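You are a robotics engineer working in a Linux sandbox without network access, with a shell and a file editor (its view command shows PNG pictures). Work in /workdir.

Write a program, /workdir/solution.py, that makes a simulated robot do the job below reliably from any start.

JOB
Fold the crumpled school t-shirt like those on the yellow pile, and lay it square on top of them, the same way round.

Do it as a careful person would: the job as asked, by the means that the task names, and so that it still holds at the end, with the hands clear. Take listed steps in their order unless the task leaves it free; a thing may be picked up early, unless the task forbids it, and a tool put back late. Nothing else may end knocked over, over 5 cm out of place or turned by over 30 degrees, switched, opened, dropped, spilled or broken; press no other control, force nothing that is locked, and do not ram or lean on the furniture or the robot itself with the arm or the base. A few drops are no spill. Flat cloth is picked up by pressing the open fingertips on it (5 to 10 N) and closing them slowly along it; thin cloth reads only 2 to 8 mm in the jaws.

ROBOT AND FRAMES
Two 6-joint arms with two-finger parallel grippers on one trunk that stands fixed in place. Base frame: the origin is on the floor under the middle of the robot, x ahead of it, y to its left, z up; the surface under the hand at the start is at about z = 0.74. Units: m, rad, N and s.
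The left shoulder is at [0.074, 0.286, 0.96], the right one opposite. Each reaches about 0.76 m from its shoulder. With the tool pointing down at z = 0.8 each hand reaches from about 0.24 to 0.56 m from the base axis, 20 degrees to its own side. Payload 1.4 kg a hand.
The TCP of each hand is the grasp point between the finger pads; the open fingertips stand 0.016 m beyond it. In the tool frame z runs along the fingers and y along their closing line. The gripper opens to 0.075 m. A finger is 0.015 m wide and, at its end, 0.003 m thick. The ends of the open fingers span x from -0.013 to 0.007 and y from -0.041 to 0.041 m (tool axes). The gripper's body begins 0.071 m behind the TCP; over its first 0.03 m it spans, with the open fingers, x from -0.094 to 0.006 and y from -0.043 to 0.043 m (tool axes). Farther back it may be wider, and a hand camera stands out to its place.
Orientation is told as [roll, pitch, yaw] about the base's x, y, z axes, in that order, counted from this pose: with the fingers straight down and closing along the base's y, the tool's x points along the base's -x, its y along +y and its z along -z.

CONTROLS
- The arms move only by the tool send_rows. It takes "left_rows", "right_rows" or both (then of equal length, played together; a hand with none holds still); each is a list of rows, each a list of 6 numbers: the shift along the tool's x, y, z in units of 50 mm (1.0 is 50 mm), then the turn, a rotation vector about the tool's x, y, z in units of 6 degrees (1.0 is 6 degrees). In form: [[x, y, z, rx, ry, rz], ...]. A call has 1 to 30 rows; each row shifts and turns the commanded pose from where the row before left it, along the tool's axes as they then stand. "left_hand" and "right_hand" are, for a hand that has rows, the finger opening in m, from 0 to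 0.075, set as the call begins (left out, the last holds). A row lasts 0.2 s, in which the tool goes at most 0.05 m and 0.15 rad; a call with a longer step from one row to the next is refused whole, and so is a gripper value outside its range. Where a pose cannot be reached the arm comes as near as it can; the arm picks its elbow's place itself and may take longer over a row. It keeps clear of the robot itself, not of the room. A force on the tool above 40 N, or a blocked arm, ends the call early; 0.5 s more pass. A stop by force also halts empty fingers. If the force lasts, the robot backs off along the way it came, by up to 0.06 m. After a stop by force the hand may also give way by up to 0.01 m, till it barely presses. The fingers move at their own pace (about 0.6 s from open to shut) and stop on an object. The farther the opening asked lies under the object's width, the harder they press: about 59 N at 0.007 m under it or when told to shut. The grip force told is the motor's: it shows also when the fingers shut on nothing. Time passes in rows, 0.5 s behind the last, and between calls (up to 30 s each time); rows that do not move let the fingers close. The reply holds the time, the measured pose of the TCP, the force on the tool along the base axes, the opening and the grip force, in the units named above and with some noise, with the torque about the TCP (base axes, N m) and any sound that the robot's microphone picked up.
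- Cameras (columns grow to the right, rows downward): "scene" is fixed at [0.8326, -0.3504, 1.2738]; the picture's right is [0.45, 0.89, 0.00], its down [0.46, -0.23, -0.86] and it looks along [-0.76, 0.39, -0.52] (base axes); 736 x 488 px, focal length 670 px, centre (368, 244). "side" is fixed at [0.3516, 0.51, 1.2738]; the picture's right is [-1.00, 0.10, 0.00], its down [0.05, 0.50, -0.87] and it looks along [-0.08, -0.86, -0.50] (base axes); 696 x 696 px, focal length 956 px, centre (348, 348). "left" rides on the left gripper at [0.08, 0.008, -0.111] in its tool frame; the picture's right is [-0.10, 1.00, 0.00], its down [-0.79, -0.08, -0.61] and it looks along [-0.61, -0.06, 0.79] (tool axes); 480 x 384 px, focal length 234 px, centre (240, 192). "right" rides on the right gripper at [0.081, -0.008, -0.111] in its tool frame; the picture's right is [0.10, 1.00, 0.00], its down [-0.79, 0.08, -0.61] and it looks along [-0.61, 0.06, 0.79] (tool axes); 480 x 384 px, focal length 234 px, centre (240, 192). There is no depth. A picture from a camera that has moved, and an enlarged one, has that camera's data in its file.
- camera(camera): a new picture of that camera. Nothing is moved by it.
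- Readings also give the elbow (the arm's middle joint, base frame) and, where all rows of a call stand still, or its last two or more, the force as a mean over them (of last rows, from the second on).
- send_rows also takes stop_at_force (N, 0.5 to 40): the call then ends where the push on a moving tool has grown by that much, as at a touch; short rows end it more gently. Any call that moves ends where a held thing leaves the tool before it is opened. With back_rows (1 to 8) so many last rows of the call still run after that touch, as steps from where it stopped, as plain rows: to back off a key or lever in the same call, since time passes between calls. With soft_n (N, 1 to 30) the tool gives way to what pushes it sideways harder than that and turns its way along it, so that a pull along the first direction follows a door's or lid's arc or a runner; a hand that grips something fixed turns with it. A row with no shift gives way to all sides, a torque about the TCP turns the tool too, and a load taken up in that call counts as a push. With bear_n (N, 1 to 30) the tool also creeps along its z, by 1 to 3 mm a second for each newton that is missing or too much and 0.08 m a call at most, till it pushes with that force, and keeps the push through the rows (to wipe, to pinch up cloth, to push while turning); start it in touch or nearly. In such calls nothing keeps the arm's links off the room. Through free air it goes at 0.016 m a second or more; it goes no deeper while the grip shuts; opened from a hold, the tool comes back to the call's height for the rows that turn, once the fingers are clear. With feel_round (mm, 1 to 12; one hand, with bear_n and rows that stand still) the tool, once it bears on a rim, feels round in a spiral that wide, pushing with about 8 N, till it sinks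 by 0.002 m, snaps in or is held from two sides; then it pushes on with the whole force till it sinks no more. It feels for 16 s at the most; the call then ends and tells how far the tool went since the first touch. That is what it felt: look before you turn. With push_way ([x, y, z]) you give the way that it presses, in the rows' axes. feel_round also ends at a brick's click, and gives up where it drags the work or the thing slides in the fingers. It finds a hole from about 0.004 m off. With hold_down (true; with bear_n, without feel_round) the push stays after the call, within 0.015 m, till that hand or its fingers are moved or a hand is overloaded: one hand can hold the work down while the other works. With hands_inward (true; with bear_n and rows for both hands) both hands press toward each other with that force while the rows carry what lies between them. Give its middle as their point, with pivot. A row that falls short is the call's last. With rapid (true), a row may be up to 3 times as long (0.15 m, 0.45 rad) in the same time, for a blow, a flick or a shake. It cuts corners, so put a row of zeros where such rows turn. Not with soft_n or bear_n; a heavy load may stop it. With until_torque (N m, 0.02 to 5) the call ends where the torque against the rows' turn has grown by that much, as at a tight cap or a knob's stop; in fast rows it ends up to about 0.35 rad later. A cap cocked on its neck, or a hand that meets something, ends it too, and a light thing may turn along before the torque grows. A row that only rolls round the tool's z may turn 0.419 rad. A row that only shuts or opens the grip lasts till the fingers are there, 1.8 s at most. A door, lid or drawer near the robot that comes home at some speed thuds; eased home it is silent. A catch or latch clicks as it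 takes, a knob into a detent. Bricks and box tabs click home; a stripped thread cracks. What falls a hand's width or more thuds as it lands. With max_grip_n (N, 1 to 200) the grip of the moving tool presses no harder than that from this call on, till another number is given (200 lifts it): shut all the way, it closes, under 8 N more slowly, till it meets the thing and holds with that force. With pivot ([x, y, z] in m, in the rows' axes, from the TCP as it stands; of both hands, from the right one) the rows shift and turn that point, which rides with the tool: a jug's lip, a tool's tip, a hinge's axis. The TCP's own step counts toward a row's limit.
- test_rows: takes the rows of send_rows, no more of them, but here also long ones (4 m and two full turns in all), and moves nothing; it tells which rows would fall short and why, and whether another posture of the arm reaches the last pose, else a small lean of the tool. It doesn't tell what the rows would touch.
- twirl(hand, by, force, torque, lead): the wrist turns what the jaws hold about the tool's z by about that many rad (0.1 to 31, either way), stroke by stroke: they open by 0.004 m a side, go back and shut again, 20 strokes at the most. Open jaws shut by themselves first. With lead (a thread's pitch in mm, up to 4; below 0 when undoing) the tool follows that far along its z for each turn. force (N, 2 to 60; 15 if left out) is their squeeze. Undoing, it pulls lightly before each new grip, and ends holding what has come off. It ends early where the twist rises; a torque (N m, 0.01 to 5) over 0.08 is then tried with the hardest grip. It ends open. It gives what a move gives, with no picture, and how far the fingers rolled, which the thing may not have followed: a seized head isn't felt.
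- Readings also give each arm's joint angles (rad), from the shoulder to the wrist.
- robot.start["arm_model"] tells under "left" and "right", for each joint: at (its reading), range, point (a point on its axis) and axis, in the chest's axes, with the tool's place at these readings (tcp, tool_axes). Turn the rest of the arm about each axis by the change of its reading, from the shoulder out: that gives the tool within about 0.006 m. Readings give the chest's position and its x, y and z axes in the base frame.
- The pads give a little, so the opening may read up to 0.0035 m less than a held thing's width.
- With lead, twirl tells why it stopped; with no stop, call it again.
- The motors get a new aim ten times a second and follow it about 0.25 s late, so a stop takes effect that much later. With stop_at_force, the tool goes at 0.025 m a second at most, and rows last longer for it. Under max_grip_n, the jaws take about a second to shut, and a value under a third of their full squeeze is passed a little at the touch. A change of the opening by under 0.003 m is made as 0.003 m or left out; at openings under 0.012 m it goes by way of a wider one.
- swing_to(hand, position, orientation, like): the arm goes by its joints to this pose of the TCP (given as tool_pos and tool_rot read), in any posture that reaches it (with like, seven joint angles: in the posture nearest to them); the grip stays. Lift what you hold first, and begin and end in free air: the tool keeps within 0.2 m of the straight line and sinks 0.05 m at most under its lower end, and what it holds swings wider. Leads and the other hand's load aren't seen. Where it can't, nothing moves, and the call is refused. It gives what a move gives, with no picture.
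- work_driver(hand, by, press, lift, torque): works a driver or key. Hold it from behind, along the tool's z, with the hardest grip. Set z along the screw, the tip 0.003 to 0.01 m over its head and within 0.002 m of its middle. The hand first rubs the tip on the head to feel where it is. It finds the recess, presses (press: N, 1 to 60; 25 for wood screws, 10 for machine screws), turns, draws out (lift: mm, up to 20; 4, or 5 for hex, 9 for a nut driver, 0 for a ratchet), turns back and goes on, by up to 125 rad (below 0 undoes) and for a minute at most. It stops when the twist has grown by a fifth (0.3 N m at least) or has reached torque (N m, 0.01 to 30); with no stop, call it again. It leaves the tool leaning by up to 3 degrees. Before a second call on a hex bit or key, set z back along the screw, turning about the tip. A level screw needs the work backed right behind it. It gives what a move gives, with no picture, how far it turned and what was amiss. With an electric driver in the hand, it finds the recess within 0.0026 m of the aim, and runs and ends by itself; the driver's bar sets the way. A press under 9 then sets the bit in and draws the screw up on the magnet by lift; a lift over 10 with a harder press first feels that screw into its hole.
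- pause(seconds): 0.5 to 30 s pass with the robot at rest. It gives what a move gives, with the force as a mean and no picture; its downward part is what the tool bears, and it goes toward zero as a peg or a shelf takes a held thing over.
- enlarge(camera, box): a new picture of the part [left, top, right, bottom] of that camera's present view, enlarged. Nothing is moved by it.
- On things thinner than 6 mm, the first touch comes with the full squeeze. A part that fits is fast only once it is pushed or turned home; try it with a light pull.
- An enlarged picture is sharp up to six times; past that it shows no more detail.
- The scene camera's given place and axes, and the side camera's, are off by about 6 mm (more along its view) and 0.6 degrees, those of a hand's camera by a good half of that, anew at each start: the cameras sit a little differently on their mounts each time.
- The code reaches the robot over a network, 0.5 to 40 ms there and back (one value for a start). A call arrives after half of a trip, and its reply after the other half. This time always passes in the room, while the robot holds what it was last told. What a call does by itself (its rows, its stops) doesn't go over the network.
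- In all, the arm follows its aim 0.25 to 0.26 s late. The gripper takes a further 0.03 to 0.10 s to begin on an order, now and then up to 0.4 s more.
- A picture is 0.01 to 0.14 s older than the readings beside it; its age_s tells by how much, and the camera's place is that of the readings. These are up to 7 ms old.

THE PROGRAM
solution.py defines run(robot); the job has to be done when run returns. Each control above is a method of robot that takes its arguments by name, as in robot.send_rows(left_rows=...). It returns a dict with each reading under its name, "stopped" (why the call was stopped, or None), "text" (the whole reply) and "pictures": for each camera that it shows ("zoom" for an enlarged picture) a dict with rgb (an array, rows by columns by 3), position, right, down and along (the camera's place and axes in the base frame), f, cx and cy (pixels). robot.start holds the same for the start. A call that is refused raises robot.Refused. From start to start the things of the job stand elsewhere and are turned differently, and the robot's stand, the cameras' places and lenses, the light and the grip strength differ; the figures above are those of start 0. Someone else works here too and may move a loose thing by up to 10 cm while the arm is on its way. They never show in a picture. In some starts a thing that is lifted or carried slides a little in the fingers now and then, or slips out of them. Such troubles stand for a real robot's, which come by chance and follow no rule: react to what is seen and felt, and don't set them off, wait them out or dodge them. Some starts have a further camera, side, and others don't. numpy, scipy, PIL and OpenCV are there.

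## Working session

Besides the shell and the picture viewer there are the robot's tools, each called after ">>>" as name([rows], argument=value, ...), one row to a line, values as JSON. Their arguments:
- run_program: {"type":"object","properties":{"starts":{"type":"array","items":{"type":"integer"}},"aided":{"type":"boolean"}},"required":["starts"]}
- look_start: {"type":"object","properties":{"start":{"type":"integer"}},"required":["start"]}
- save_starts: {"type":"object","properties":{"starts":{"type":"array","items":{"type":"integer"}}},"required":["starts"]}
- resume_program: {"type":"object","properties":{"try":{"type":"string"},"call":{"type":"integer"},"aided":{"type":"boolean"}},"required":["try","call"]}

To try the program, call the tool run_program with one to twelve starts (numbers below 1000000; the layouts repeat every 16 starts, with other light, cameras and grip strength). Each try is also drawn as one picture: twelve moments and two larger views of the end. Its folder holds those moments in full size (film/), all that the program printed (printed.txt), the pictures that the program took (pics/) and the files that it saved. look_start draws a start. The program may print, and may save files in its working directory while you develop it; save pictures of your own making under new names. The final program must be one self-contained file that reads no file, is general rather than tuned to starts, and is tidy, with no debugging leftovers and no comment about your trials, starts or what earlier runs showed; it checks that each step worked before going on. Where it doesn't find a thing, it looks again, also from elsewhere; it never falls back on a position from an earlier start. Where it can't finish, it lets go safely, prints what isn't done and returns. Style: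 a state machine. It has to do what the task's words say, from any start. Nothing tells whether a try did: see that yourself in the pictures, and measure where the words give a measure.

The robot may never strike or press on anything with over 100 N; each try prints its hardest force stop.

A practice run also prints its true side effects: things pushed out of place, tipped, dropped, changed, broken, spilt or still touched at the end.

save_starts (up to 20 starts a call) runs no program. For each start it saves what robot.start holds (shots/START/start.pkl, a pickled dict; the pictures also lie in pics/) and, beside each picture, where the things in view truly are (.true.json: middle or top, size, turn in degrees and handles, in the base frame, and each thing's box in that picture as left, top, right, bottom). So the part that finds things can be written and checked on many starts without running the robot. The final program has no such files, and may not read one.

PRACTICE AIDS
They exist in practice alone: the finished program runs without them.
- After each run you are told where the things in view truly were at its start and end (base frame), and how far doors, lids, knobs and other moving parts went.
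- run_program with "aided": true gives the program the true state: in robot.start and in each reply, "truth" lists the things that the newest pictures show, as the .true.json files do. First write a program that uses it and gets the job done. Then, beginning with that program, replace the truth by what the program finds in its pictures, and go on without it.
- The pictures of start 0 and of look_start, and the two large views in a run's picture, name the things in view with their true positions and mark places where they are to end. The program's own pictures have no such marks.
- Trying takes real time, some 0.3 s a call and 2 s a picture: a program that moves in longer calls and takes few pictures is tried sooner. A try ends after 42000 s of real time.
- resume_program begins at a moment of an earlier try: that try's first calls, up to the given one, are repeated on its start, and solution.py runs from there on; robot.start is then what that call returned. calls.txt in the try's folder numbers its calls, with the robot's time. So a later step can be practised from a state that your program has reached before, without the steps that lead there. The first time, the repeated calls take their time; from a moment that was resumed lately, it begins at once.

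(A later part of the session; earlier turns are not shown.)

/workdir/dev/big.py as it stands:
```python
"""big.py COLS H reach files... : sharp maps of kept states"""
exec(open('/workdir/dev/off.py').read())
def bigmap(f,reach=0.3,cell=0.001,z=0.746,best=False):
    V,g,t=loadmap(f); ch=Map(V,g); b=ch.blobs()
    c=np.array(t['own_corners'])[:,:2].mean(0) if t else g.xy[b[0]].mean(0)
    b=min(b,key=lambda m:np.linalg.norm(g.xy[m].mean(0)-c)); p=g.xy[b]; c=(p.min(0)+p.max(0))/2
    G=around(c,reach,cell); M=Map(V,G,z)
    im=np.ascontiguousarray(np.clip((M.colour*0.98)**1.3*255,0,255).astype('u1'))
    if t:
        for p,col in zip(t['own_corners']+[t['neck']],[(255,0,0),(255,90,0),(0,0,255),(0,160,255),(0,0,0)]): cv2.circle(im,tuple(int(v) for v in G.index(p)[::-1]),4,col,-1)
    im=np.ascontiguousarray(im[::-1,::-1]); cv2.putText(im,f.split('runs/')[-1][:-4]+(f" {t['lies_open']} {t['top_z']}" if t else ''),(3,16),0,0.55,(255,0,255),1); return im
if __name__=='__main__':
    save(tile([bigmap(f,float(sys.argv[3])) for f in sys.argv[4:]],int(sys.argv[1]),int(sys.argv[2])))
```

```bash
cd /workdir; cat dev/seq.py; cat dev/devhooks.py
```

```text
"""seq.py RUN COLS H reach start:regex ... : sharp maps"""
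import sys; A=sys.argv[1:]; __name__='x'
exec(open('/workdir/dev/big.py').read())
import re,os
ims=[]
for a in A[4:]:
    ss,pat=a.split(':')
    for s in ss.split(','):
        fs=[f for f in sorted(glob.glob(f'/workdir/runs/{A[0]}_start{s}/m*.pkl')) if re.search(pat.rstrip('$^'),os.path.basename(f))]
        if pat.endswith('$'): fs=fs[-1:]
        if pat.endswith('^'): fs=fs[:1]
        for f in fs: ims.append(bigmap(f,float(A[3]),z=0.79 if 'stacked' in f else 0.752 if 'packet' in f else 0.746))
save(tile(ims,int(A[1]),int(A[2])))
import time, pickle, os, numpy as np, cv2
from PIL import Image
np.set_printoptions(precision=3, suppress=True, linewidth=220)
class Link:
    """counts calls, keeps the newest truth"""
    def __init__(s, robot, n=0):
        s.boxes={}; s.robot=robot; s.start=robot.start; s.Refused=robot.Refused; s.n=n; s.truth=None; s.last=None; s.t=robot.start.get('time',0); s.t0=time.time()
    def __getattr__(s,name):
        if name.startswith('__'): raise AttributeError(name)
        f=getattr(s.robot,name)
        def g(**k):
            t=time.time(); r=f(**k); s.n+=1; s.last=r if 'left_tool_pos' in r else s.last; s.real=time.time()-t
            s.dt=r.get('time',s.t)-s.t; s.t=r.get('time',s.t)
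            for x in r.get('truth') or []:
                if 'neck' in x: s.truth=x
                elif x.get('name','').startswith('folded'): s.boxes[round(x['centre'][2],2)]=x['centre'][:2]+[x['yaw']]
            return r
        return g
def log(*a):
    with open('log.txt','a') as f: print(*a,file=f)
def trace(self,*a):
    r=getattr(self,'robot',None) or self.hands.robot
    log(f'[{r.n} {r.t:.0f}s {time.time()-r.t0:.0f}]',*a)
def trace_call(self,call,reply):
    r=self.robot
    notes=[(k,v) for k,v in reply.items() if isinstance(v,str) and k!='text']
    s=' | '.join(f"{h[0]} n{len(call[h+'_rows'])} tip{self.arms[h].tip} lag{((self.arms[h].read[0]-self.arms[h].aim[0])*1000).round(0)} F{reply[h+'_force']} w{reply[h+'_width']}" for h in ('left','right') if h+'_rows' in call)
    log(f'   {r.n} {r.t:.1f}s dt{r.dt:.1f} real{r.real:.0f}',s,[k for k in call if not k.endswith('_rows')],notes or '')
def picture(chart,marks=(),mask=None,lines=()):
    im=np.clip(chart.colour*215,0,255).astype('u1'); g=chart.grid
    im=np.ascontiguousarray(im)
    m=chart.cloth if mask is None else mask
    cs=cv2.findContours(m.astype('u1'),cv2.RETR_LIST,cv2.CHAIN_APPROX_NONE)[0]
    cv2.drawContours(im,cs,-1,(255,255,255),1)
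    for L,c in lines: cv2.polylines(im,[np.round(g.index(L)[:,::-1]).astype('i4')],True,c,1)
    for p,c in marks: cv2.circle(im,tuple(int(v) for v in g.index(p)[::-1]),3,c,-1)
    return np.ascontiguousarray(im[::-1,::-1])
def keep(self,name,chart,marks=(),mask=None,lines=()):
    r=self.hands.robot; marks=[(p,(255,0,255)) for p in marks]; t=r.truth
    if t:
        marks+=[(p,c) for p,c in zip(t['own_corners']+[t['neck']],[(255,0,0),(255,90,0),(0,0,255),(0,160,255),(0,0,0)])]
        trace(self,name,'truth',t['own_corners'],t['neck'],t['lies_open'],t['top_z'],r.boxes)
    im=picture(chart,marks,mask,lines)
    cv2.putText(im,f'{os.path.basename(os.getcwd()).split("start")[-1]}:{r.n} {name}',(3,13),0,0.45,(0,255,0),1)
    Image.fromarray(im).save(f'm{r.n:04d}_{name}.png')
    views=[w.lens.__dict__|{'rgb':w.rgb,'clear':np.packbits(w.clear),'white':self.hands[w.lens.hand].white} for w in chart.views]
    if views: pickle.dump(dict(views=views,low=chart.grid.low,shape=chart.grid.shape,cell=chart.grid.cell,truth=t),open(f'm{r.n:04d}_{name}.pkl','wb'))
def snap(self,name):
    """enlarged views of the fixed cameras round the low hands"""
    r=self.hands.robot; tips=np.array([a.tip for a in self.hands.arms.values() if a.holding] or [np.r_[self.cloth.centre,0.76]]); c3=tips.mean(0); c3[2]=(c3[2]+0.74)/2
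    for c in ('scene','side'):
        try:
            p=r.camera(camera=c)['pictures'][c]; im=np.asarray(p['rgb']); d=c3-np.array(p['position']); z=d@p['along']
            u,v,h=p['cx']+p['f']*(d@p['right'])/z,p['cy']+p['f']*(d@p['down'])/z,p['f']*0.27/z
            box=[int(max(u-h,0)),int(max(v-h*0.75,0)),int(min(u+h,im.shape[1])),int(min(v+h*0.75,im.shape[0]))]
            Image.fromarray(im).crop(box).resize((640,480),Image.LANCZOS).save(f's{r.n:04d}_{name}_{c}.jpg')
        except Exception as e: log('snap',e)
def zoom(self,name,c3,half=0.17):
    r=self.hands.robot; p=r.camera(camera='scene')['pictures']['scene']; im=np.asarray(p['rgb']); d=np.array(c3)-np.array(p['position']); z=d@p['along']
    u,v,h=p['cx']+p['f']*(d@p['right'])/z,p['cy']+p['f']*(d@p['down'])/z,p['f']*half/z
    try:
        q=r.enlarge(camera='scene',box=[int(max(u-h,0)),int(max(v-h*0.75,0)),int(min(u+h,im.shape[1])),int(min(v+h*0.75,im.shape[0]))])['pictures']['zoom']
        Image.fromarray(np.asarray(q['rgb'])).resize((640,480),Image.LANCZOS).save(f's{r.n:04d}_{name}_scene.jpg')
    except Exception as e: log('zoom',e)
def install(ns):
    ns['Job'].zoom=zoom
    ns['Job'].snap=snap
    ns['Hands'].trace=trace; ns['Hands'].trace_call=trace_call; ns['Job'].trace=trace; ns['Job'].keep=keep
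import glob, traceback, zlib, io
LATE=('take_stock','second_side','roll','stage','stack','square_up')
def load(ns,f):
    class U(pickle.Unpickler):
        def find_class(s,m,n): return ns[n] if n in ns and m not in('numpy','builtins','collections') and isinstance(ns[n],type) else super().find_class(m,n)
    job,name,n,truth=U(io.BytesIO(zlib.decompress(open(f,'rb').read()))).load()
    if job.cloth:
        for v in job.cloth.chart.views+list(getattr(job,'views',[])): v.classify(job.hands[v.lens.hand].white)
    return job,name,n,truth
def drive(ns, robot, first=None, limit=90, setbacks=3, minutes=999, stop=(), prep=None, late=25):
    """runs the state machine, pickling the job before each state; picks a pickle up again when resumed"""
    link=Link(robot); job=None
    if robot.start.get('time',0)>0.01:
        for f in sorted(glob.glob('/workdir/runs/*/state_*.key'),reverse=True):
            k=pickle.load(open(f,'rb'))
            if abs(k['time']-robot.start['time'])<0.6 and all(np.allclose(k[h],robot.start.get(h+'_tool_pos',k[h]),atol=0.002) for h in('left','right')):
                job,name,link.n,link.truth=load(ns,f[:-4]+'.z'); job.hands.robot=link; log('resumed',f,robot.start['time']); break
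        if job is None: print('no state'); return
    else: job=ns['Job'](link); name='survey'
    if prep: first=prep(job) or first
    state=getattr(job,first or name); n=0; seen=[]
    while state and n<limit and not (n and state.__name__ in stop):
        used=(time.time()-link.t0)/60
        if used>minutes+(late if state.__name__ in LATE else 0): break
        n+=1; trace(job,'STATE',state.__name__); seen.append(state.__name__)
        try: dump(ns,job,state.__name__,link)
        except Exception: log(traceback.format_exc())
        try: state=state()
        except (ns['Setback'],ValueError,IndexError,TypeError) as e:
            if not isinstance(e,ns['Setback']): log(traceback.format_exc())
            setbacks-=1; trace(job,'SETBACK',state.__name__,e); seen.append('!'); state=job.recover
            if setbacks<0: break
        except Exception:
            log(traceback.format_exc()); print(traceback.format_exc()[-300:]); break
    dump(ns,job,state.__name__ if state else 'end',link)
    if state is None:
        try: job.finish(); zoom(job,'end',np.r_[job.pile.origin,job.pile.top])
        except Exception: log(traceback.format_exc())
    trace(job,'END',state and state.__name__,job.undone); log('PATH',' '.join(x for x in seen if x!='take_stock')); print(state and state.__name__,job.undone); return job
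def dump(ns,job,name,link):
    if not link.last: return
    import sys,types,copy,copyreg
    mod=ns['__name__']; old=sys.modules.get(mod); fake=types.ModuleType(mod); fake.__dict__.update(ns); sys.modules[mod]=fake
    r=job.hands.robot; job.hands.robot=None; lo=job.hands.lookouts; job.hands.lookouts={}
    class P(pickle.Pickler):
        def reducer_override(s,o):
            if type(o).__name__=='View': return (copyreg.__newobj__,(type(o),),{k:o.__dict__[k] for k in('lens','rgb','clear')})
            if type(o).__name__=='Grid': return (ns['Grid'],(o.low,o.low+(np.array(o.shape)-0.5)*o.cell,o.cell))
            return NotImplemented
    try:
        b=io.BytesIO(); P(b).dump((job,name,link.n,link.truth)); open(f'state_{link.n:04d}_{name}.z','wb').write(zlib.compress(b.getvalue(),1))
        pickle.dump({'time':link.last['time'],**{h:link.last[h+'_tool_pos'] for h in('left','right')}},open(f'state_{link.n:04d}_{name}.key','wb'))
    finally:
        job.hands.robot=r; job.hands.lookouts=lo
        if old is None: del sys.modules[mod]
        else: sys.modules[mod]=old
```

```bash
cd /workdir; python dev/seq.py 030 3 480 0.34 '48:0076_stock|0090_stock|0102_stock|0117_stock|0130_stock' '58:stock^' && echo ok
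```

```text
ok
```

View /tmp/v.png

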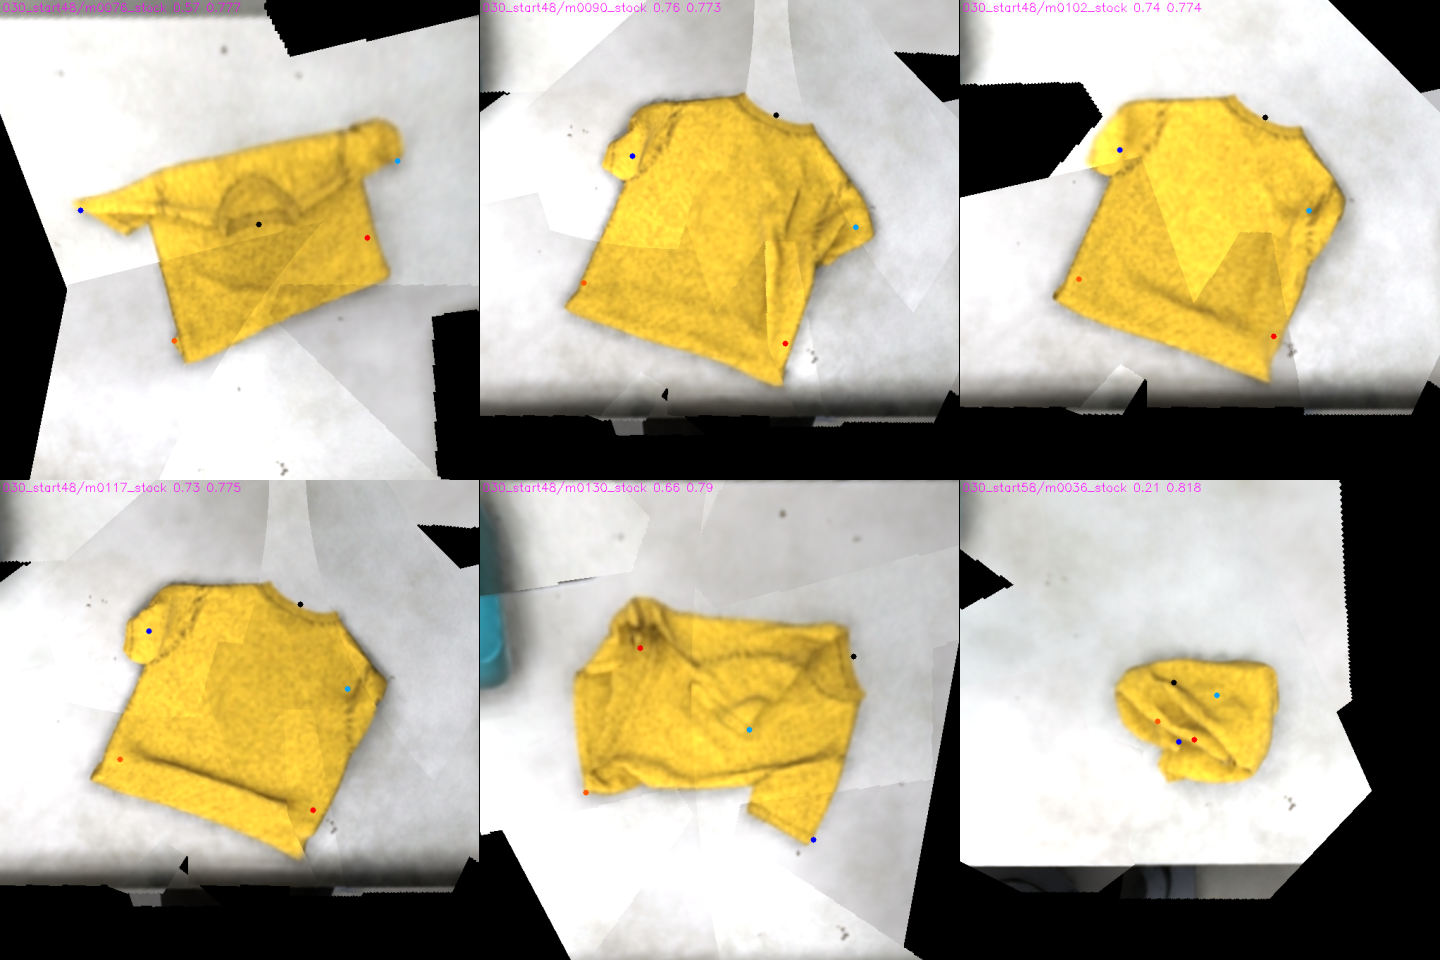

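```bash
cd /workdir; cat > /tmp/g.py <<'E'
import glob,re
for f in sorted(glob.glob('runs/0[23][0-9]_start*/log.txt')):
    if not re.search(r'runs/0(28|29|30)',f): continue
    L=[l.rstrip() for l in open(f) if not l.startswith('   ')]
    for i,l in enumerate(L):
        if l.endswith('STATE lay_flat'):
            s=[x for x in L[i+1:i+8] if '] stock 0' in x]; nx=[x.split()[-1] for x in L[i+1:i+10] if 'STATE' in x and 'take_stock' not in x]
            lay=[x for x in L[i+1:i+8] if '] lay [' in x]
            op=[x for x in L[i+1:i+8] if 'stock truth' in x]
            if s:
                m=re.search(r'stock (\S+) (\S+)',s[0]); print(f[5:16],l.split()[0],m[1],m[2],'up' if 'False' not in s[0] else 'dn',nx[:1],re.findall(r'\[([^\[\]]*)\]',lay[0])[3] if lay else '')
E
python /tmp/g.py
```

```text
028_start16 [95 0.911 0.809 dn ['turn_over'] 0.006 0.004
028_start16 [119 0.914 0.821 up ['first_side'] 0.003 0.006
028_start17 [83 0.919 0.839 dn ['turn_over'] 0.007 0.004
028_start17 [110 0.906 0.808 up ['first_side'] 0.008 0.006
028_start18 [105 0.908 0.838 dn ['turn_over'] 0.01  0.008
028_start19 [89 0.895 0.848 dn ['turn_over'] 0.011 0.008
028_start19 [116 0.89 0.819 up ['first_side'] 0.008 0.008
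028_start21 [75 0.899 0.846 dn ['turn_over'] 0.012 0.005
028_start21 [103 0.898 0.797 up ['first_side'] 0.005 0.005
028_start22 [72 0.91 0.836 dn ['turn_over'] 0.01  0.005
028_start22 [100 0.946 0.833 up ['first_side'] 0.003 0.004
028_start23 [68 0.923 0.819 up ['first_side'] 0.005 0.004
028_start24 [65 0.901 0.826 up ['first_side'] 0.011 0.005
028_start25 [68 0.913 0.833 up ['first_side'] 0.007 0.003
029_start28 [67 0.918 0.818 up ['first_side'] 0.004 0.004
029_start32 [79 0.91 0.827 dn ['turn_over'] 0.007 0.004
029_start32 [104 0.903 0.809 up ['first_side'] 0.006 0.007
029_start34 [81 0.897 0.808 dn ['turn_over'] 0.006 0.005
029_start34 [106 0.92 0.832 up ['first_side'] 0.007 0.006
029_start35 [75 0.927 0.858 dn ['turn_over'] 0.005 0.004
029_start35 [102 0.905 0.814 up ['first_side'] 0.004 0.006
029_start35 [140 0.834 0.813 up ['take_tip'] 0.016 0.01 
029_start35 [187 0.914 0.831 up ['first_side'] 0.004 0.003
029_start37 [117 0.919 0.812 up ['first_side'] 0.003 0.003
029_start37 [223 0.921 0.809 up ['first_side'] 0.006 0.006
029_start38 [82 0.924 0.819 dn ['turn_over'] 0.005 0.006
029_start38 [113 0.909 0.805 up ['first_side'] 0.006 0.004
029_start38 [175 0.824 0.843 up ['take_hem'] 
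029_start38 [189 0.771 0.796 up ['take_corners'] 
029_start38 [217 0.912 0.818 dn ['turn_over'] 0.004 0.005
029_start39 [71 0.917 0.809 up ['first_side'] 0.005 0.004
029_start40 [78 0.929 0.817 up ['first_side'] 0.005 0.004
029_start42 [97 0.917 0.81 dn ['turn_over'] 0.009 0.005
029_start42 [121 0.904 0.821 up ['first_side'] 0.006 0.007
029_start47 [86 0.919 0.827 up ['first_side'] 0.005 0.005
030_start48 [80 0.793 0.839 dn ['take_hem'] 
030_start48 [95 0.771 0.841 dn ['take_hem'] 
030_start48 [107 0.744 0.807 dn ['take_corners'] 
030_start48 [136 0.507 0.56 dn [] 
030_start49 [72 0.917 0.844 dn ['turn_over'] 0.006 0.004
030_start49 [100 0.922 0.817 up ['first_side'] 0.005 0.008
030_start50 [80 0.541 0.627 dn ['take_corners'] 
030_start50 [105 0.933 0.839 dn ['turn_over'] 0.005 0.005
030_start50 [130 0.905 0.791 up ['first_side'] 0.005 0.006
030_start51 [87 0.912 0.823 dn ['turn_over'] 0.008 0.004
030_start51 [116 0.914 0.813 up ['first_side'] 0.006 0.004
030_start54 [73 0.901 0.835 dn ['turn_over'] 0.011 0.006
030_start54 [106 0.928 0.812 up ['first_side'] 0.005 0.005
030_start55 [68 0.918 0.818 up ['first_side'] 0.005 0.005
030_start56 [68 0.9 0.806 up ['first_side'] 0.005 0.004
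030_start57 [92 0.917 0.838 up ['first_side'] 0.008 0.004
030_start59 [69 0.909 0.82 up ['first_side'] 0.006 0.005
030_start60 [68 0.91 0.79 up ['first_side'] 0.006 0.004
```

```bash
cd /workdir; for s in 53 58 60 57 50; do echo == $s; grep -vE '^   ' runs/030_start$s/log.txt | grep -vE 'truth|STATE take_stock|PATH' | cut -c1-210 | tail -n +4 | head -64; done | cut -c1-200 | head -230
```

```text
== 53
[34 38s 175] STATE survey
[61 65s 293] pile [ 0.401 -0.666] [1.    0.025] 0.7780725802275658 0.21089432832984395 0.18033063326637785 [-0.032  0.002] 0.996983811590578
[61 65s 294] flat site 0.41
[64 72s 321] stock 0.224 0.26 [ 0.241 -0.512] [0.643 0.766] False
[64 72s 321] STATE take_tip
[68 80s 650] STATE start_afresh
[68 80s 650] STATE trail
[72 93s 1865] trail right [ 0.42 -0.1 ] [ 0.5   -0.866] tip [ 0.09 -0.03]
[77 102s 2114] STATE trail
[81 114s 2534] trail right [ 0.42 -0.1 ] [ 0.5   -0.866] tip [-0.002 -0.105]
[85 120s 2885] STATE try_span
[88 126s 3342] taut 0.384
[90 130s 3553] STATE trail
[94 142s 4058] trail right [ 0.42 -0.1 ] [ 0.5   -0.866] tip [-0.038 -0.049]
[98 148s 4296] STATE try_span
[103 155s 4674] taut 0.47
[103 155s 4674] STATE lay_down
[103 155s 4674] spread 0.47 [ 0.45 -0.19] [0.985 0.174]
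[109 166s 5108] stock 0.564 0.624 [ 0.73  -0.004] [-0.643 -0.766] False
[109 166s 5109] STATE take_corners
[113 175s 5360] STATE spread
[118 184s 5847] taut 0.528
[118 184s 5847] STATE lay_down
[118 184s 5847] spread 0.528 [ 0.42  -0.205] [1. 0.]
[124 197s 6434] stock 0.342 0.397 [ 0.57  -0.615] [-0.707  0.707] False
[124 197s 6434] STATE take_corners
[128 205s 6666] STATE trail
[132 218s 7275] trail right [ 0.42 -0.1 ] [ 0.5   -0.866] tip [-0.015  0.081]
[136 224s 7481] STATE try_span
[139 231s 7738] taut 0.392
[141 235s 7867] STATE trail
[144 246s 8187] trail right [ 0.42 -0.1 ] [ 0.5   -0.866] tip [-0.044 -0.09 ]
[148 253s 8395] STATE try_span
[153 261s 8667] taut 0.487
[153 261s 8667] STATE lay_down
[153 261s 8667] spread 0.487 [ 0.45  -0.205] [0.985 0.174]
[159 272s 8957] stock 0.714 0.741 [ 0.787 -0.313] [-0.866  0.5  ] False
[159 272s 8957] STATE take_corners
[163 281s 9081] STATE spread
[167 290s 9399] taut 0.498
[167 290s 9399] END lay_down the shirt is not folded
== 58
[36 40s 184] stock 0.227 0.264 [ 0.185 -0.458] [0.643 0.766] False
[36 40s 184] STATE take_tip
[40 48s 570] STATE start_afresh
[40 48s 570] STATE trail
[44 61s 1586] trail right [ 0.42 -0.1 ] [ 0.5   -0.866] tip [ 0.082 -0.019]
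[49 70s 1998] STATE trail
[53 83s 2468] trail right [ 0.42 -0.1 ] [ 0.5   -0.866] tip [-0.009 -0.1  ]
[57 90s 2771] STATE try_span
[61 97s 3242] taut 0.413
[61 97s 3242] STATE lay_down
[61 97s 3242] spread 0.413 [ 0.45 -0.22] [0.985 0.174]
[70 110s 3766] stock 0.477 0.544 [ 0.76  -0.367] [-0.766  0.643] False
[70 110s 3766] STATE take_corners
[74 118s 3978] STATE spread
[77 125s 4289] taut 0.446
[77 125s 4289] STATE lay_down
[77 125s 4289] spread 0.446 [ 0.45  -0.235] [0.985 0.174]
[83 136s 4725] stock 0.347 0.388 [ 0.763 -0.344] [-0.766  0.643] False
[83 136s 4725] STATE take_corners
[88 149s 5189] STATE spread
[93 157s 5580] taut 0.523
[93 157s 5580] STATE lay_down
[93 157s 5580] spread 0.523 [ 0.42 -0.25] [1. 0.]
[102 171s 6168] stock 0.294 0.341 [ 0.735 -0.385] [-0.707  0.707] False
[102 171s 6168] STATE take_corners
[106 178s 6355] STATE spread
[111 187s 7151] taut 0.44
[111 187s 7151] STATE lay_down
[111 187s 7152] spread 0.44 [ 0.45  -0.235] [0.985 0.174]
[120 202s 7572] stock 0.266 0.309 [ 0.792 -0.32 ] [-0.766  0.643] False
[120 202s 7572] STATE take_corners
[124 209s 7674] STATE spread
[131 221s 8222] taut 0.524
[131 221s 8222] STATE lay_down
[131 221s 8223] spread 0.524 [ 0.42 -0.25] [1. 0.]
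[137 234s 8536] stock 0.276 0.32 [ 0.727 -0.419] [-0.707  0.707] False
[137 234s 8536] STATE take_tip
[142 243s 8691] STATE start_afresh
[142 243s 8691] STATE trail
[146 256s 9152] trail right [ 0.42 -0.1 ] [ 0.5   -0.866] tip [-0.037 -0.046]
[151 268s 9391] END trail the shirt is not folded
== 60
[30 31s 136] stock 0.231 0.268 [ 0.255 -0.084] [0.643 0.766] False
[30 31s 136] STATE take_tip
[34 39s 505] STATE start_afresh
[34 39s 505] STATE trail
[38 49s 1451] trail left [0.39  0.125] [0.5   0.866] tip [0.052 0.015]
[43 56s 1855] STATE trail
[47 66s 2256] trail left [0.39  0.125] [0.5   0.866] tip [-0.058  0.016]
[51 73s 2505] STATE try_span
[54 79s 2902] taut 0.419
[54 79s 2902] STATE lay_down
[54 79s 2903] spread 0.419 [0.45  0.125] [ 0.985 -0.174]
[63 92s 3407] stock 0.82 0.931 [0.347 0.14 ] [ 0.996 -0.087] [0.288 0.006]
[63 92s 3407] STATE take_hem
[63 92s 3407] pair -2.92 1 span 0.2818867720413822
[68 101s 3634] STATE lay_flat
[68 101s 3634] lay site [0.33 0.26] [ 0.643 -0.766]
[75 118s 4095] stock 0.91 0.79 [0.328 0.269] [ 0.643 -0.766] [ 0.279 -0.001]
[75 118s 4095] lay [0.329 0.276] [ 0.627 -0.779] [0.006 0.004] [-3. -4. -3. -3. -4. -3. -3. -4. -7. -6. -4. -3. -2.  1. -0. -2. -5. -6. -6. -4. -4. -5. -5. -5. -3. -3. -2. -2. -3. -4. -4. -4. -3. -4. 
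[75 118s 4095] STATE first_side
[75 118s 4097] first [(np.float64(8.4), -1, array([0.435, 0.26 ]), -100), (np.float64(8.7), -1, array([0.48 , 0.245]), -110)]
[75 118s 4097]   grasps [('left', array([0.277, 0.202]), array([-0.893,  0.   ,  0.   ])), ('right', array([ 0.497, -0.07 ]), array([2.248, 0.   , 0.   ]))]
[86 143s 4786] half 0.955 1 [0.43  0.259] [-0.174 -0.985] [ 0.286 -0.008]
[86 143s 4786] STATE second_side
[86 143s 4786] second [0.427 0.26 ] [-0.168 -0.986] [0.084 0.098] [0.096 0.083] 0.008
[86 143s 4786] tuck 0.29 [('left', array([0.517, 0.22 ]), array([-1.739,  0.   ,  0.   ])), ('right', array([ 0.445, -0.123]), array([1.402, 0.   , 0.   ]))]
[98 161s 5345] packet [0.394 0.052] [-0.208 -0.978] [0.424 0.183 0.994 0.011] [ 0.079 -0.002] 0.7562311082354085
[98 161s 5346] STATE roll
[98 161s 5346] roll 4.06 [('left', array([0.47 , 0.038]), array([-0.471,  0.389, -0.198])), ('right', array([0.318, 0.07 ]), array([ 2.932,  0.341, -0.073]))]
[112 187s 6152] pile [ 0.683 -0.256] [0.699 0.715] 0.7730891008861762 0.20425595591736145 0.17929666900231314 [-0.033  0.001] 0.9987326744287792
[115 190s 6174] packet [0.417 0.16 ] [-0.252 -0.968] [0.22  0.198 0.973 0.015] [-0.023 -0.006] 0.7627492865542326
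[115 190s 6174] STATE stage
[115 190s 6175] shove left 1.75 11 13 [ 1.92   0.143 -0.394] [-1.035  0.392 -0.66 ] hold [-0.064  0.013] [ 0.615 -0.019  0.74 ] -2.96 [0.058 0.282]
[124 210s 7143] packet [0.592 0.065] [-0.537  0.844] [0.216 0.199 0.986 0.013] [-0.026 -0.001] 0.7594431216164834
[124 210s 7143] STATE stage
[124 210s 7145] shove left 0.78 13 13 [0.175 0.413 0.073] [-0.46   0.688 -0.341] hold [0.039 0.001] [0.677 0.07  0.74 ] -0.63 [-0.074 -0.052]
[133 225s 7445] packet [0.674 0.036] [-0.323  0.946] [0.217 0.198 0.986 0.012] [-0.025 -0.001] 0.7595259245490998
[133 225s 7445] STATE stage
[133 225s 7447] shove left inf 1 13 [-0.    -0.838  0.   ] [-0.    -0.838  0.   ] hold [-0.065 -0.042] [ 0.735 -0.011  0.74 ] -0.4 [-0.012  0.015]
[133 225s 7447] SETBACK stage the folded shirt is out of reach
[133 225s 7447] STATE recover
[140 235s 7478] pile [ 0.683 -0.257] [0.703 0.711] 0.7750894245820945 0.20539520280195384 0.17826699627284612 [-0.032  0.002] 0.9979465937259051
[149 245s 7520] packet [0.674 0.037] [-0.32   0.948] [0.217 0.197 0.986 0.013] [-0.025 -0.002] 0.7595667327751547
[149 245s 7520] STATE stage
[149 245s 7521] shove left inf 1 13 [-0.    -0.838  0.   ] [-0.    -0.838  0.   ] hold [-0.065 -0.042] [ 0.735 -0.011  0.74 ] -0.4 [-0.013  0.012]
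[149 245s 7521] SETBACK stage the folded shirt is out of reach
[149 245s 7521] STATE recover
[156 254s 7552] pile [ 0.683 -0.257] [0.702 0.712] 0.7748556885544676 0.20589227088983394 0.17931818293824542 [-0.032  0.002] 0.9959851846687519
[165 265s 7588] packet [0.674 0.037] [-0.321  0.947] [0.217 0.198 0.985 0.012] [-0.025 -0.002] 0.7592492680212526
[165 265s 7588] STATE stage
[165 265s 7590] shove left inf 1 13 [-0.    -0.838  0.   ] [-0.    -0.838  0.   ] hold [-0.065 -0.042] [ 0.735 -0.011  0.74 ] -0.4 [-0.013  0.012]
[165 265s 7590] SETBACK stage the folded shirt is out of reach
[165 265s 7590] STATE recover
[172 274s 7625] pile [ 0.683 -0.256] [0.699 0.715] 0.774205791019366 0.2058757342165484 0.17968264267096945 [-0.033  0.002] 0.997396863771517
[181 284s 7666] packet [0.674 0.037] [-0.321  0.947] [0.217 0.197 0.986 0.012] [-0.025 -0.002] 0.7592084426396796
[181 284s 7666] STATE stage
[181 284s 7668] shove left inf 1 13 [-0.    -0.838  0.   ] [-0.    -0.838  0.   ] hold [-0.065 -0.042] [ 0.735 -0.011  0.74 ] -0.4 [-0.012  0.013]
[181 284s 7668] SETBACK stage the folded shirt is out of reach
[181 284s 7668] STATE recover
[188 294s 7705] pile [ 0.683 -0.257] [0.701 0.713] 0.7749866170526699 0.20589228080597985 0.17913927983844194 [-0.033  0.002] 0.9974136082615019
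[197 303s 7744] packet [0.674 0.037] [-0.322  0.947] [0.217 0.197 0.986 0.013] [-0.025 -0.001] 0.7594177124209144
[197 303s 7744] STATE stage
[197 303s 7747] shove left inf 1 13 [-0.    -0.838  0.   ] [-0.    -0.838  0.   ] hold [-0.065 -0.042] [ 0.735 -0.011  0.74 ] -0.4 [-0.013  0.013]
[197 303s 7747] SETBACK stage the folded shirt is out of reach
[197 303s 7747] STATE recover
== 57
[30 34s 152] stock 0.203 0.236 [0.074 0.134] [0.643 0.766] False
[30 34s 152] STATE take_tip
[34 47s 1001] STATE start_afresh
[34 47s 1001] STATE trail
[42 62s 2050] trail left [0.345 0.23 ] [0.5   0.866] tip [ 0.042 -0.006]
[47 70s 2233] STATE trail
[55 85s 2881] trail left [0.345 0.23 ] [0.5   0.866] tip [-0.003 -0.024]
[59 92s 3289] STATE try_span
[64 100s 3788] taut 0.435
[64 100s 3788] STATE lay_down
[64 100s 3789] spread 0.435 [0.45  0.215] [ 0.985 -0.174]
[70 112s 4141] stock 0.524 0.602 [0.736 0.023] [-0.643  0.766] False
[70 112s 4141] STATE take_corners
[75 126s 4559] STATE spread
[79 134s 4928] taut 0.44
[79 134s 4928] STATE lay_down
[79 134s 4929] spread 0.44 [0.45  0.215] [ 0.985 -0.174]
[88 147s 5262] stock 0.759 0.867 [0.317 0.236] [ 0.985 -0.174] False
[88 147s 5262] STATE take_hem
[88 147s 5262] pair -2.88 1 span 0.2785331614796539
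[92 154s 5345] STATE lay_flat
[92 154s 5345] lay site [0.225 0.215] [1. 0.]
[99 172s 5986] stock 0.917 0.838 [0.22  0.218] [1. 0.] [0.281 0.013]
[99 172s 5986] lay [0.215 0.221] [1.    0.011] [0.008 0.004] [ 3.  3.  2. -1. -3. -4. -4. -5. -8. -5. -2.  0.  6. 11.  4.  5.  5.  4. -3. -3. -3. -4. -3. -3. -7. -4. -3. -3.  1.  2. -1.  2.  3.  3.  1
[99 172s 5986] STATE first_side
[99 172s 5988] first [(np.float64(15.3), -1, array([0.585, 0.02 ]), 140), (np.float64(14.4), -1, array([0.57 , 0.005]), 130)]
[99 172s 5988]   grasps [('right', array([0.241, 0.137]), array([-0.251, -0.423,  0.108])), ('left', array([0.591, 0.141]), array([-0.251,  0.507, -0.13 ]))]
[110 208s 7342] half 0.935 1 [0.609 0.028] [-0.707  0.707] [0.29  0.003]
[110 208s 7342] STATE second_side
[110 208s 7342] second [0.608 0.032] [-0.7    0.714] [0.093 0.076] [0.072 0.089] 0.015
[110 208s 7342] tuck 1.65 [('right', array([ 0.539, -0.   ]), array([-0.533,  0.451, -0.266])), ('left', array([0.282, 0.238]), array([-0.795,  0.   ,  0.   ]))]
[121 233s 7975] packet [0.464 0.178] [-0.727  0.686] [0.421 0.171 0.993 0.011] [0.081 0.007] 0.7590587785134294
[121 233s 7975] STATE roll
[121 233s 7976] roll 3.03 [('left', array([0.519, 0.224]), array([ 0.815, -0.06 , -0.063])), ('right', array([0.421, 0.121]), array([0.815, 0.539, 0.571]))]
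[136 263s 8740] pile [ 0.299 -0.114] [1.    0.026] 0.7737536900030384 0.21152039983428095 0.17547154310132626 [-0.031  0.001] 0.9968797406456495
[139 266s 8753] packet [0.547 0.111] [-0.742  0.67 ] [0.224 0.187 0.988 0.009] [-0.019  0.011] 0.7706028843290206
[139 266s 8753] STATE stage
[139 266s 8755] shove left 2.06 10 13 [0.698 0.588 0.494] [-1.764 -0.147 -0.754] hold [-0.05  -0.042] [ 0.501 -0.097  0.74 ] -2.46 [-0.158  0.163]
[149 288s 9263] packet [ 0.557 -0.056] [ 0.997 -0.076] [0.225 0.18  0.995 0.01 ] [-0.019  0.005] 0.7715236990738104
[149 288s 9263] STATE stage
[149 288s 9265] shove right 0.04 13 13 [0.524 0.242 0.14 ] [0.706 0.106 0.091] hold [-0.019 -0.001] [ 0.536 -0.118  0.74 ] 0.18 [ 0.002 -0.06 ]
[158 303s 9561] packet [ 0.556 -0.115] [0.996 0.088] [0.223 0.183 0.994 0.01 ] [-0.02   0.006] 0.7675564086813806
[158 303s 9561] STATE stage
[158 303s 9561] STATE stack
[158 303s 9561] stack right 0.08 [1.659 0.    0.   ] [ 0.448 -0.125] [ 0.2   -0.117]
[165 320s 9897] STATE square_up
[171 326s 9912] on pile [ 0.285 -0.118  0.795] pile [ 0.299 -0.114] 0.0 shift [-0.011  0.011] 0.158 0.033 missed 0.092
[171 326s 9913] shove right 0.0 4 4 [0.524 0.    0.   ] [0.761 0.    0.   ] hold [0.045 0.042] [ 0.335 -0.061  0.78 ] 0.24 [-0.017  0.017]
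[177 335s 10025] STATE square_up
[183 342s 10044] on pile [ 0.279 -0.105  0.795] pile [ 0.317 -0.119] 0.0 shift [ 0.015 -0.011] -0.053 0.024 missed 0.124
[183 342s 10044] shove right 0.0 4 4 [0.698 0.    0.   ] [0.593 0.    0.   ] hold [0.015 0.021] [ 0.339 -0.103  0.78 ] -0.11 [ 0.021 -0.015]
[189 350s 10141] STATE square_up
[195 357s 10157] on pile [ 0.294 -0.111  0.796] pile [ 0.299 -0.114] 0.0 shift [-0.017  0.006] 0.105 0.03 missed 0.101
[195 357s 10158] shove right 0.0 4 4 [0.698 0.    0.   ] [0.883 0.    0.   ] hold [0.014 0.042] [ 0.301 -0.068  0.78 ] 0.19 [-0.025  0.008]
[201 366s 10282] STATE square_up
[207 373s 10302] on pile [ 0.276 -0.106  0.796] pile [ 0.299 -0.122] -0.07 shift [-0.004 -0.015] -0.192 0.037 missed 0.09
[207 373s 10303] shove right 0.0 4 4 [0.698 0.    0.   ] [0.426 0.    0.   ] hold [ 0.05 -0.02] [ 0.345 -0.155  0.78 ] -0.27 [-0.006 -0.023]
[213 381s 10463] STATE square_up
[219 388s 10482] on pile [ 0.276 -0.12   0.796] pile [ 0.309 -0.114] 0.0 shift [0.009 0.018] 0.228 0.045 missed 0.085
[219 388s 10482] END take_back the shirt does not lie neatly on the pile
== 50
[30 35s 157] stock 0.215 0.25 [ 0.128 -0.218] [0.643 0.766] False
[30 35s 157] STATE take_tip
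[34 43s 486] STATE start_afresh
[34 43s 486] STATE trail
[38 56s 1518] trail right [ 0.435 -0.055] [ 0.5   -0.866] tip [ 0.085 -0.037]
[43 64s 1891] STATE trail
[47 75s 2359] trail right [ 0.435 -0.055] [ 0.5   -0.866] tip [0.006 0.024]
[52 83s 2732] STATE try_span
[56 91s 3329] taut 0.401
[58 94s 3504] STATE trail
[61 105s 3970] trail right [ 0.435 -0.055] [ 0.5   -0.866] tip [-0.013  0.035]
[66 112s 4174] STATE try_span
[70 119s 4582] taut 0.415
[70 119s 4582] STATE lay_down
[70 119s 4582] spread 0.415 [0.45 0.08] [ 0.985 -0.174]
[76 132s 5122] stock 0.43 0.498 [ 0.501 -0.113] [0.643 0.766] False
[76 132s 5122] STATE take_hem
[76 132s 5123] pair 2.13 1 span 0.2605815301030277
[80 142s 5343] STATE lay_flat
```

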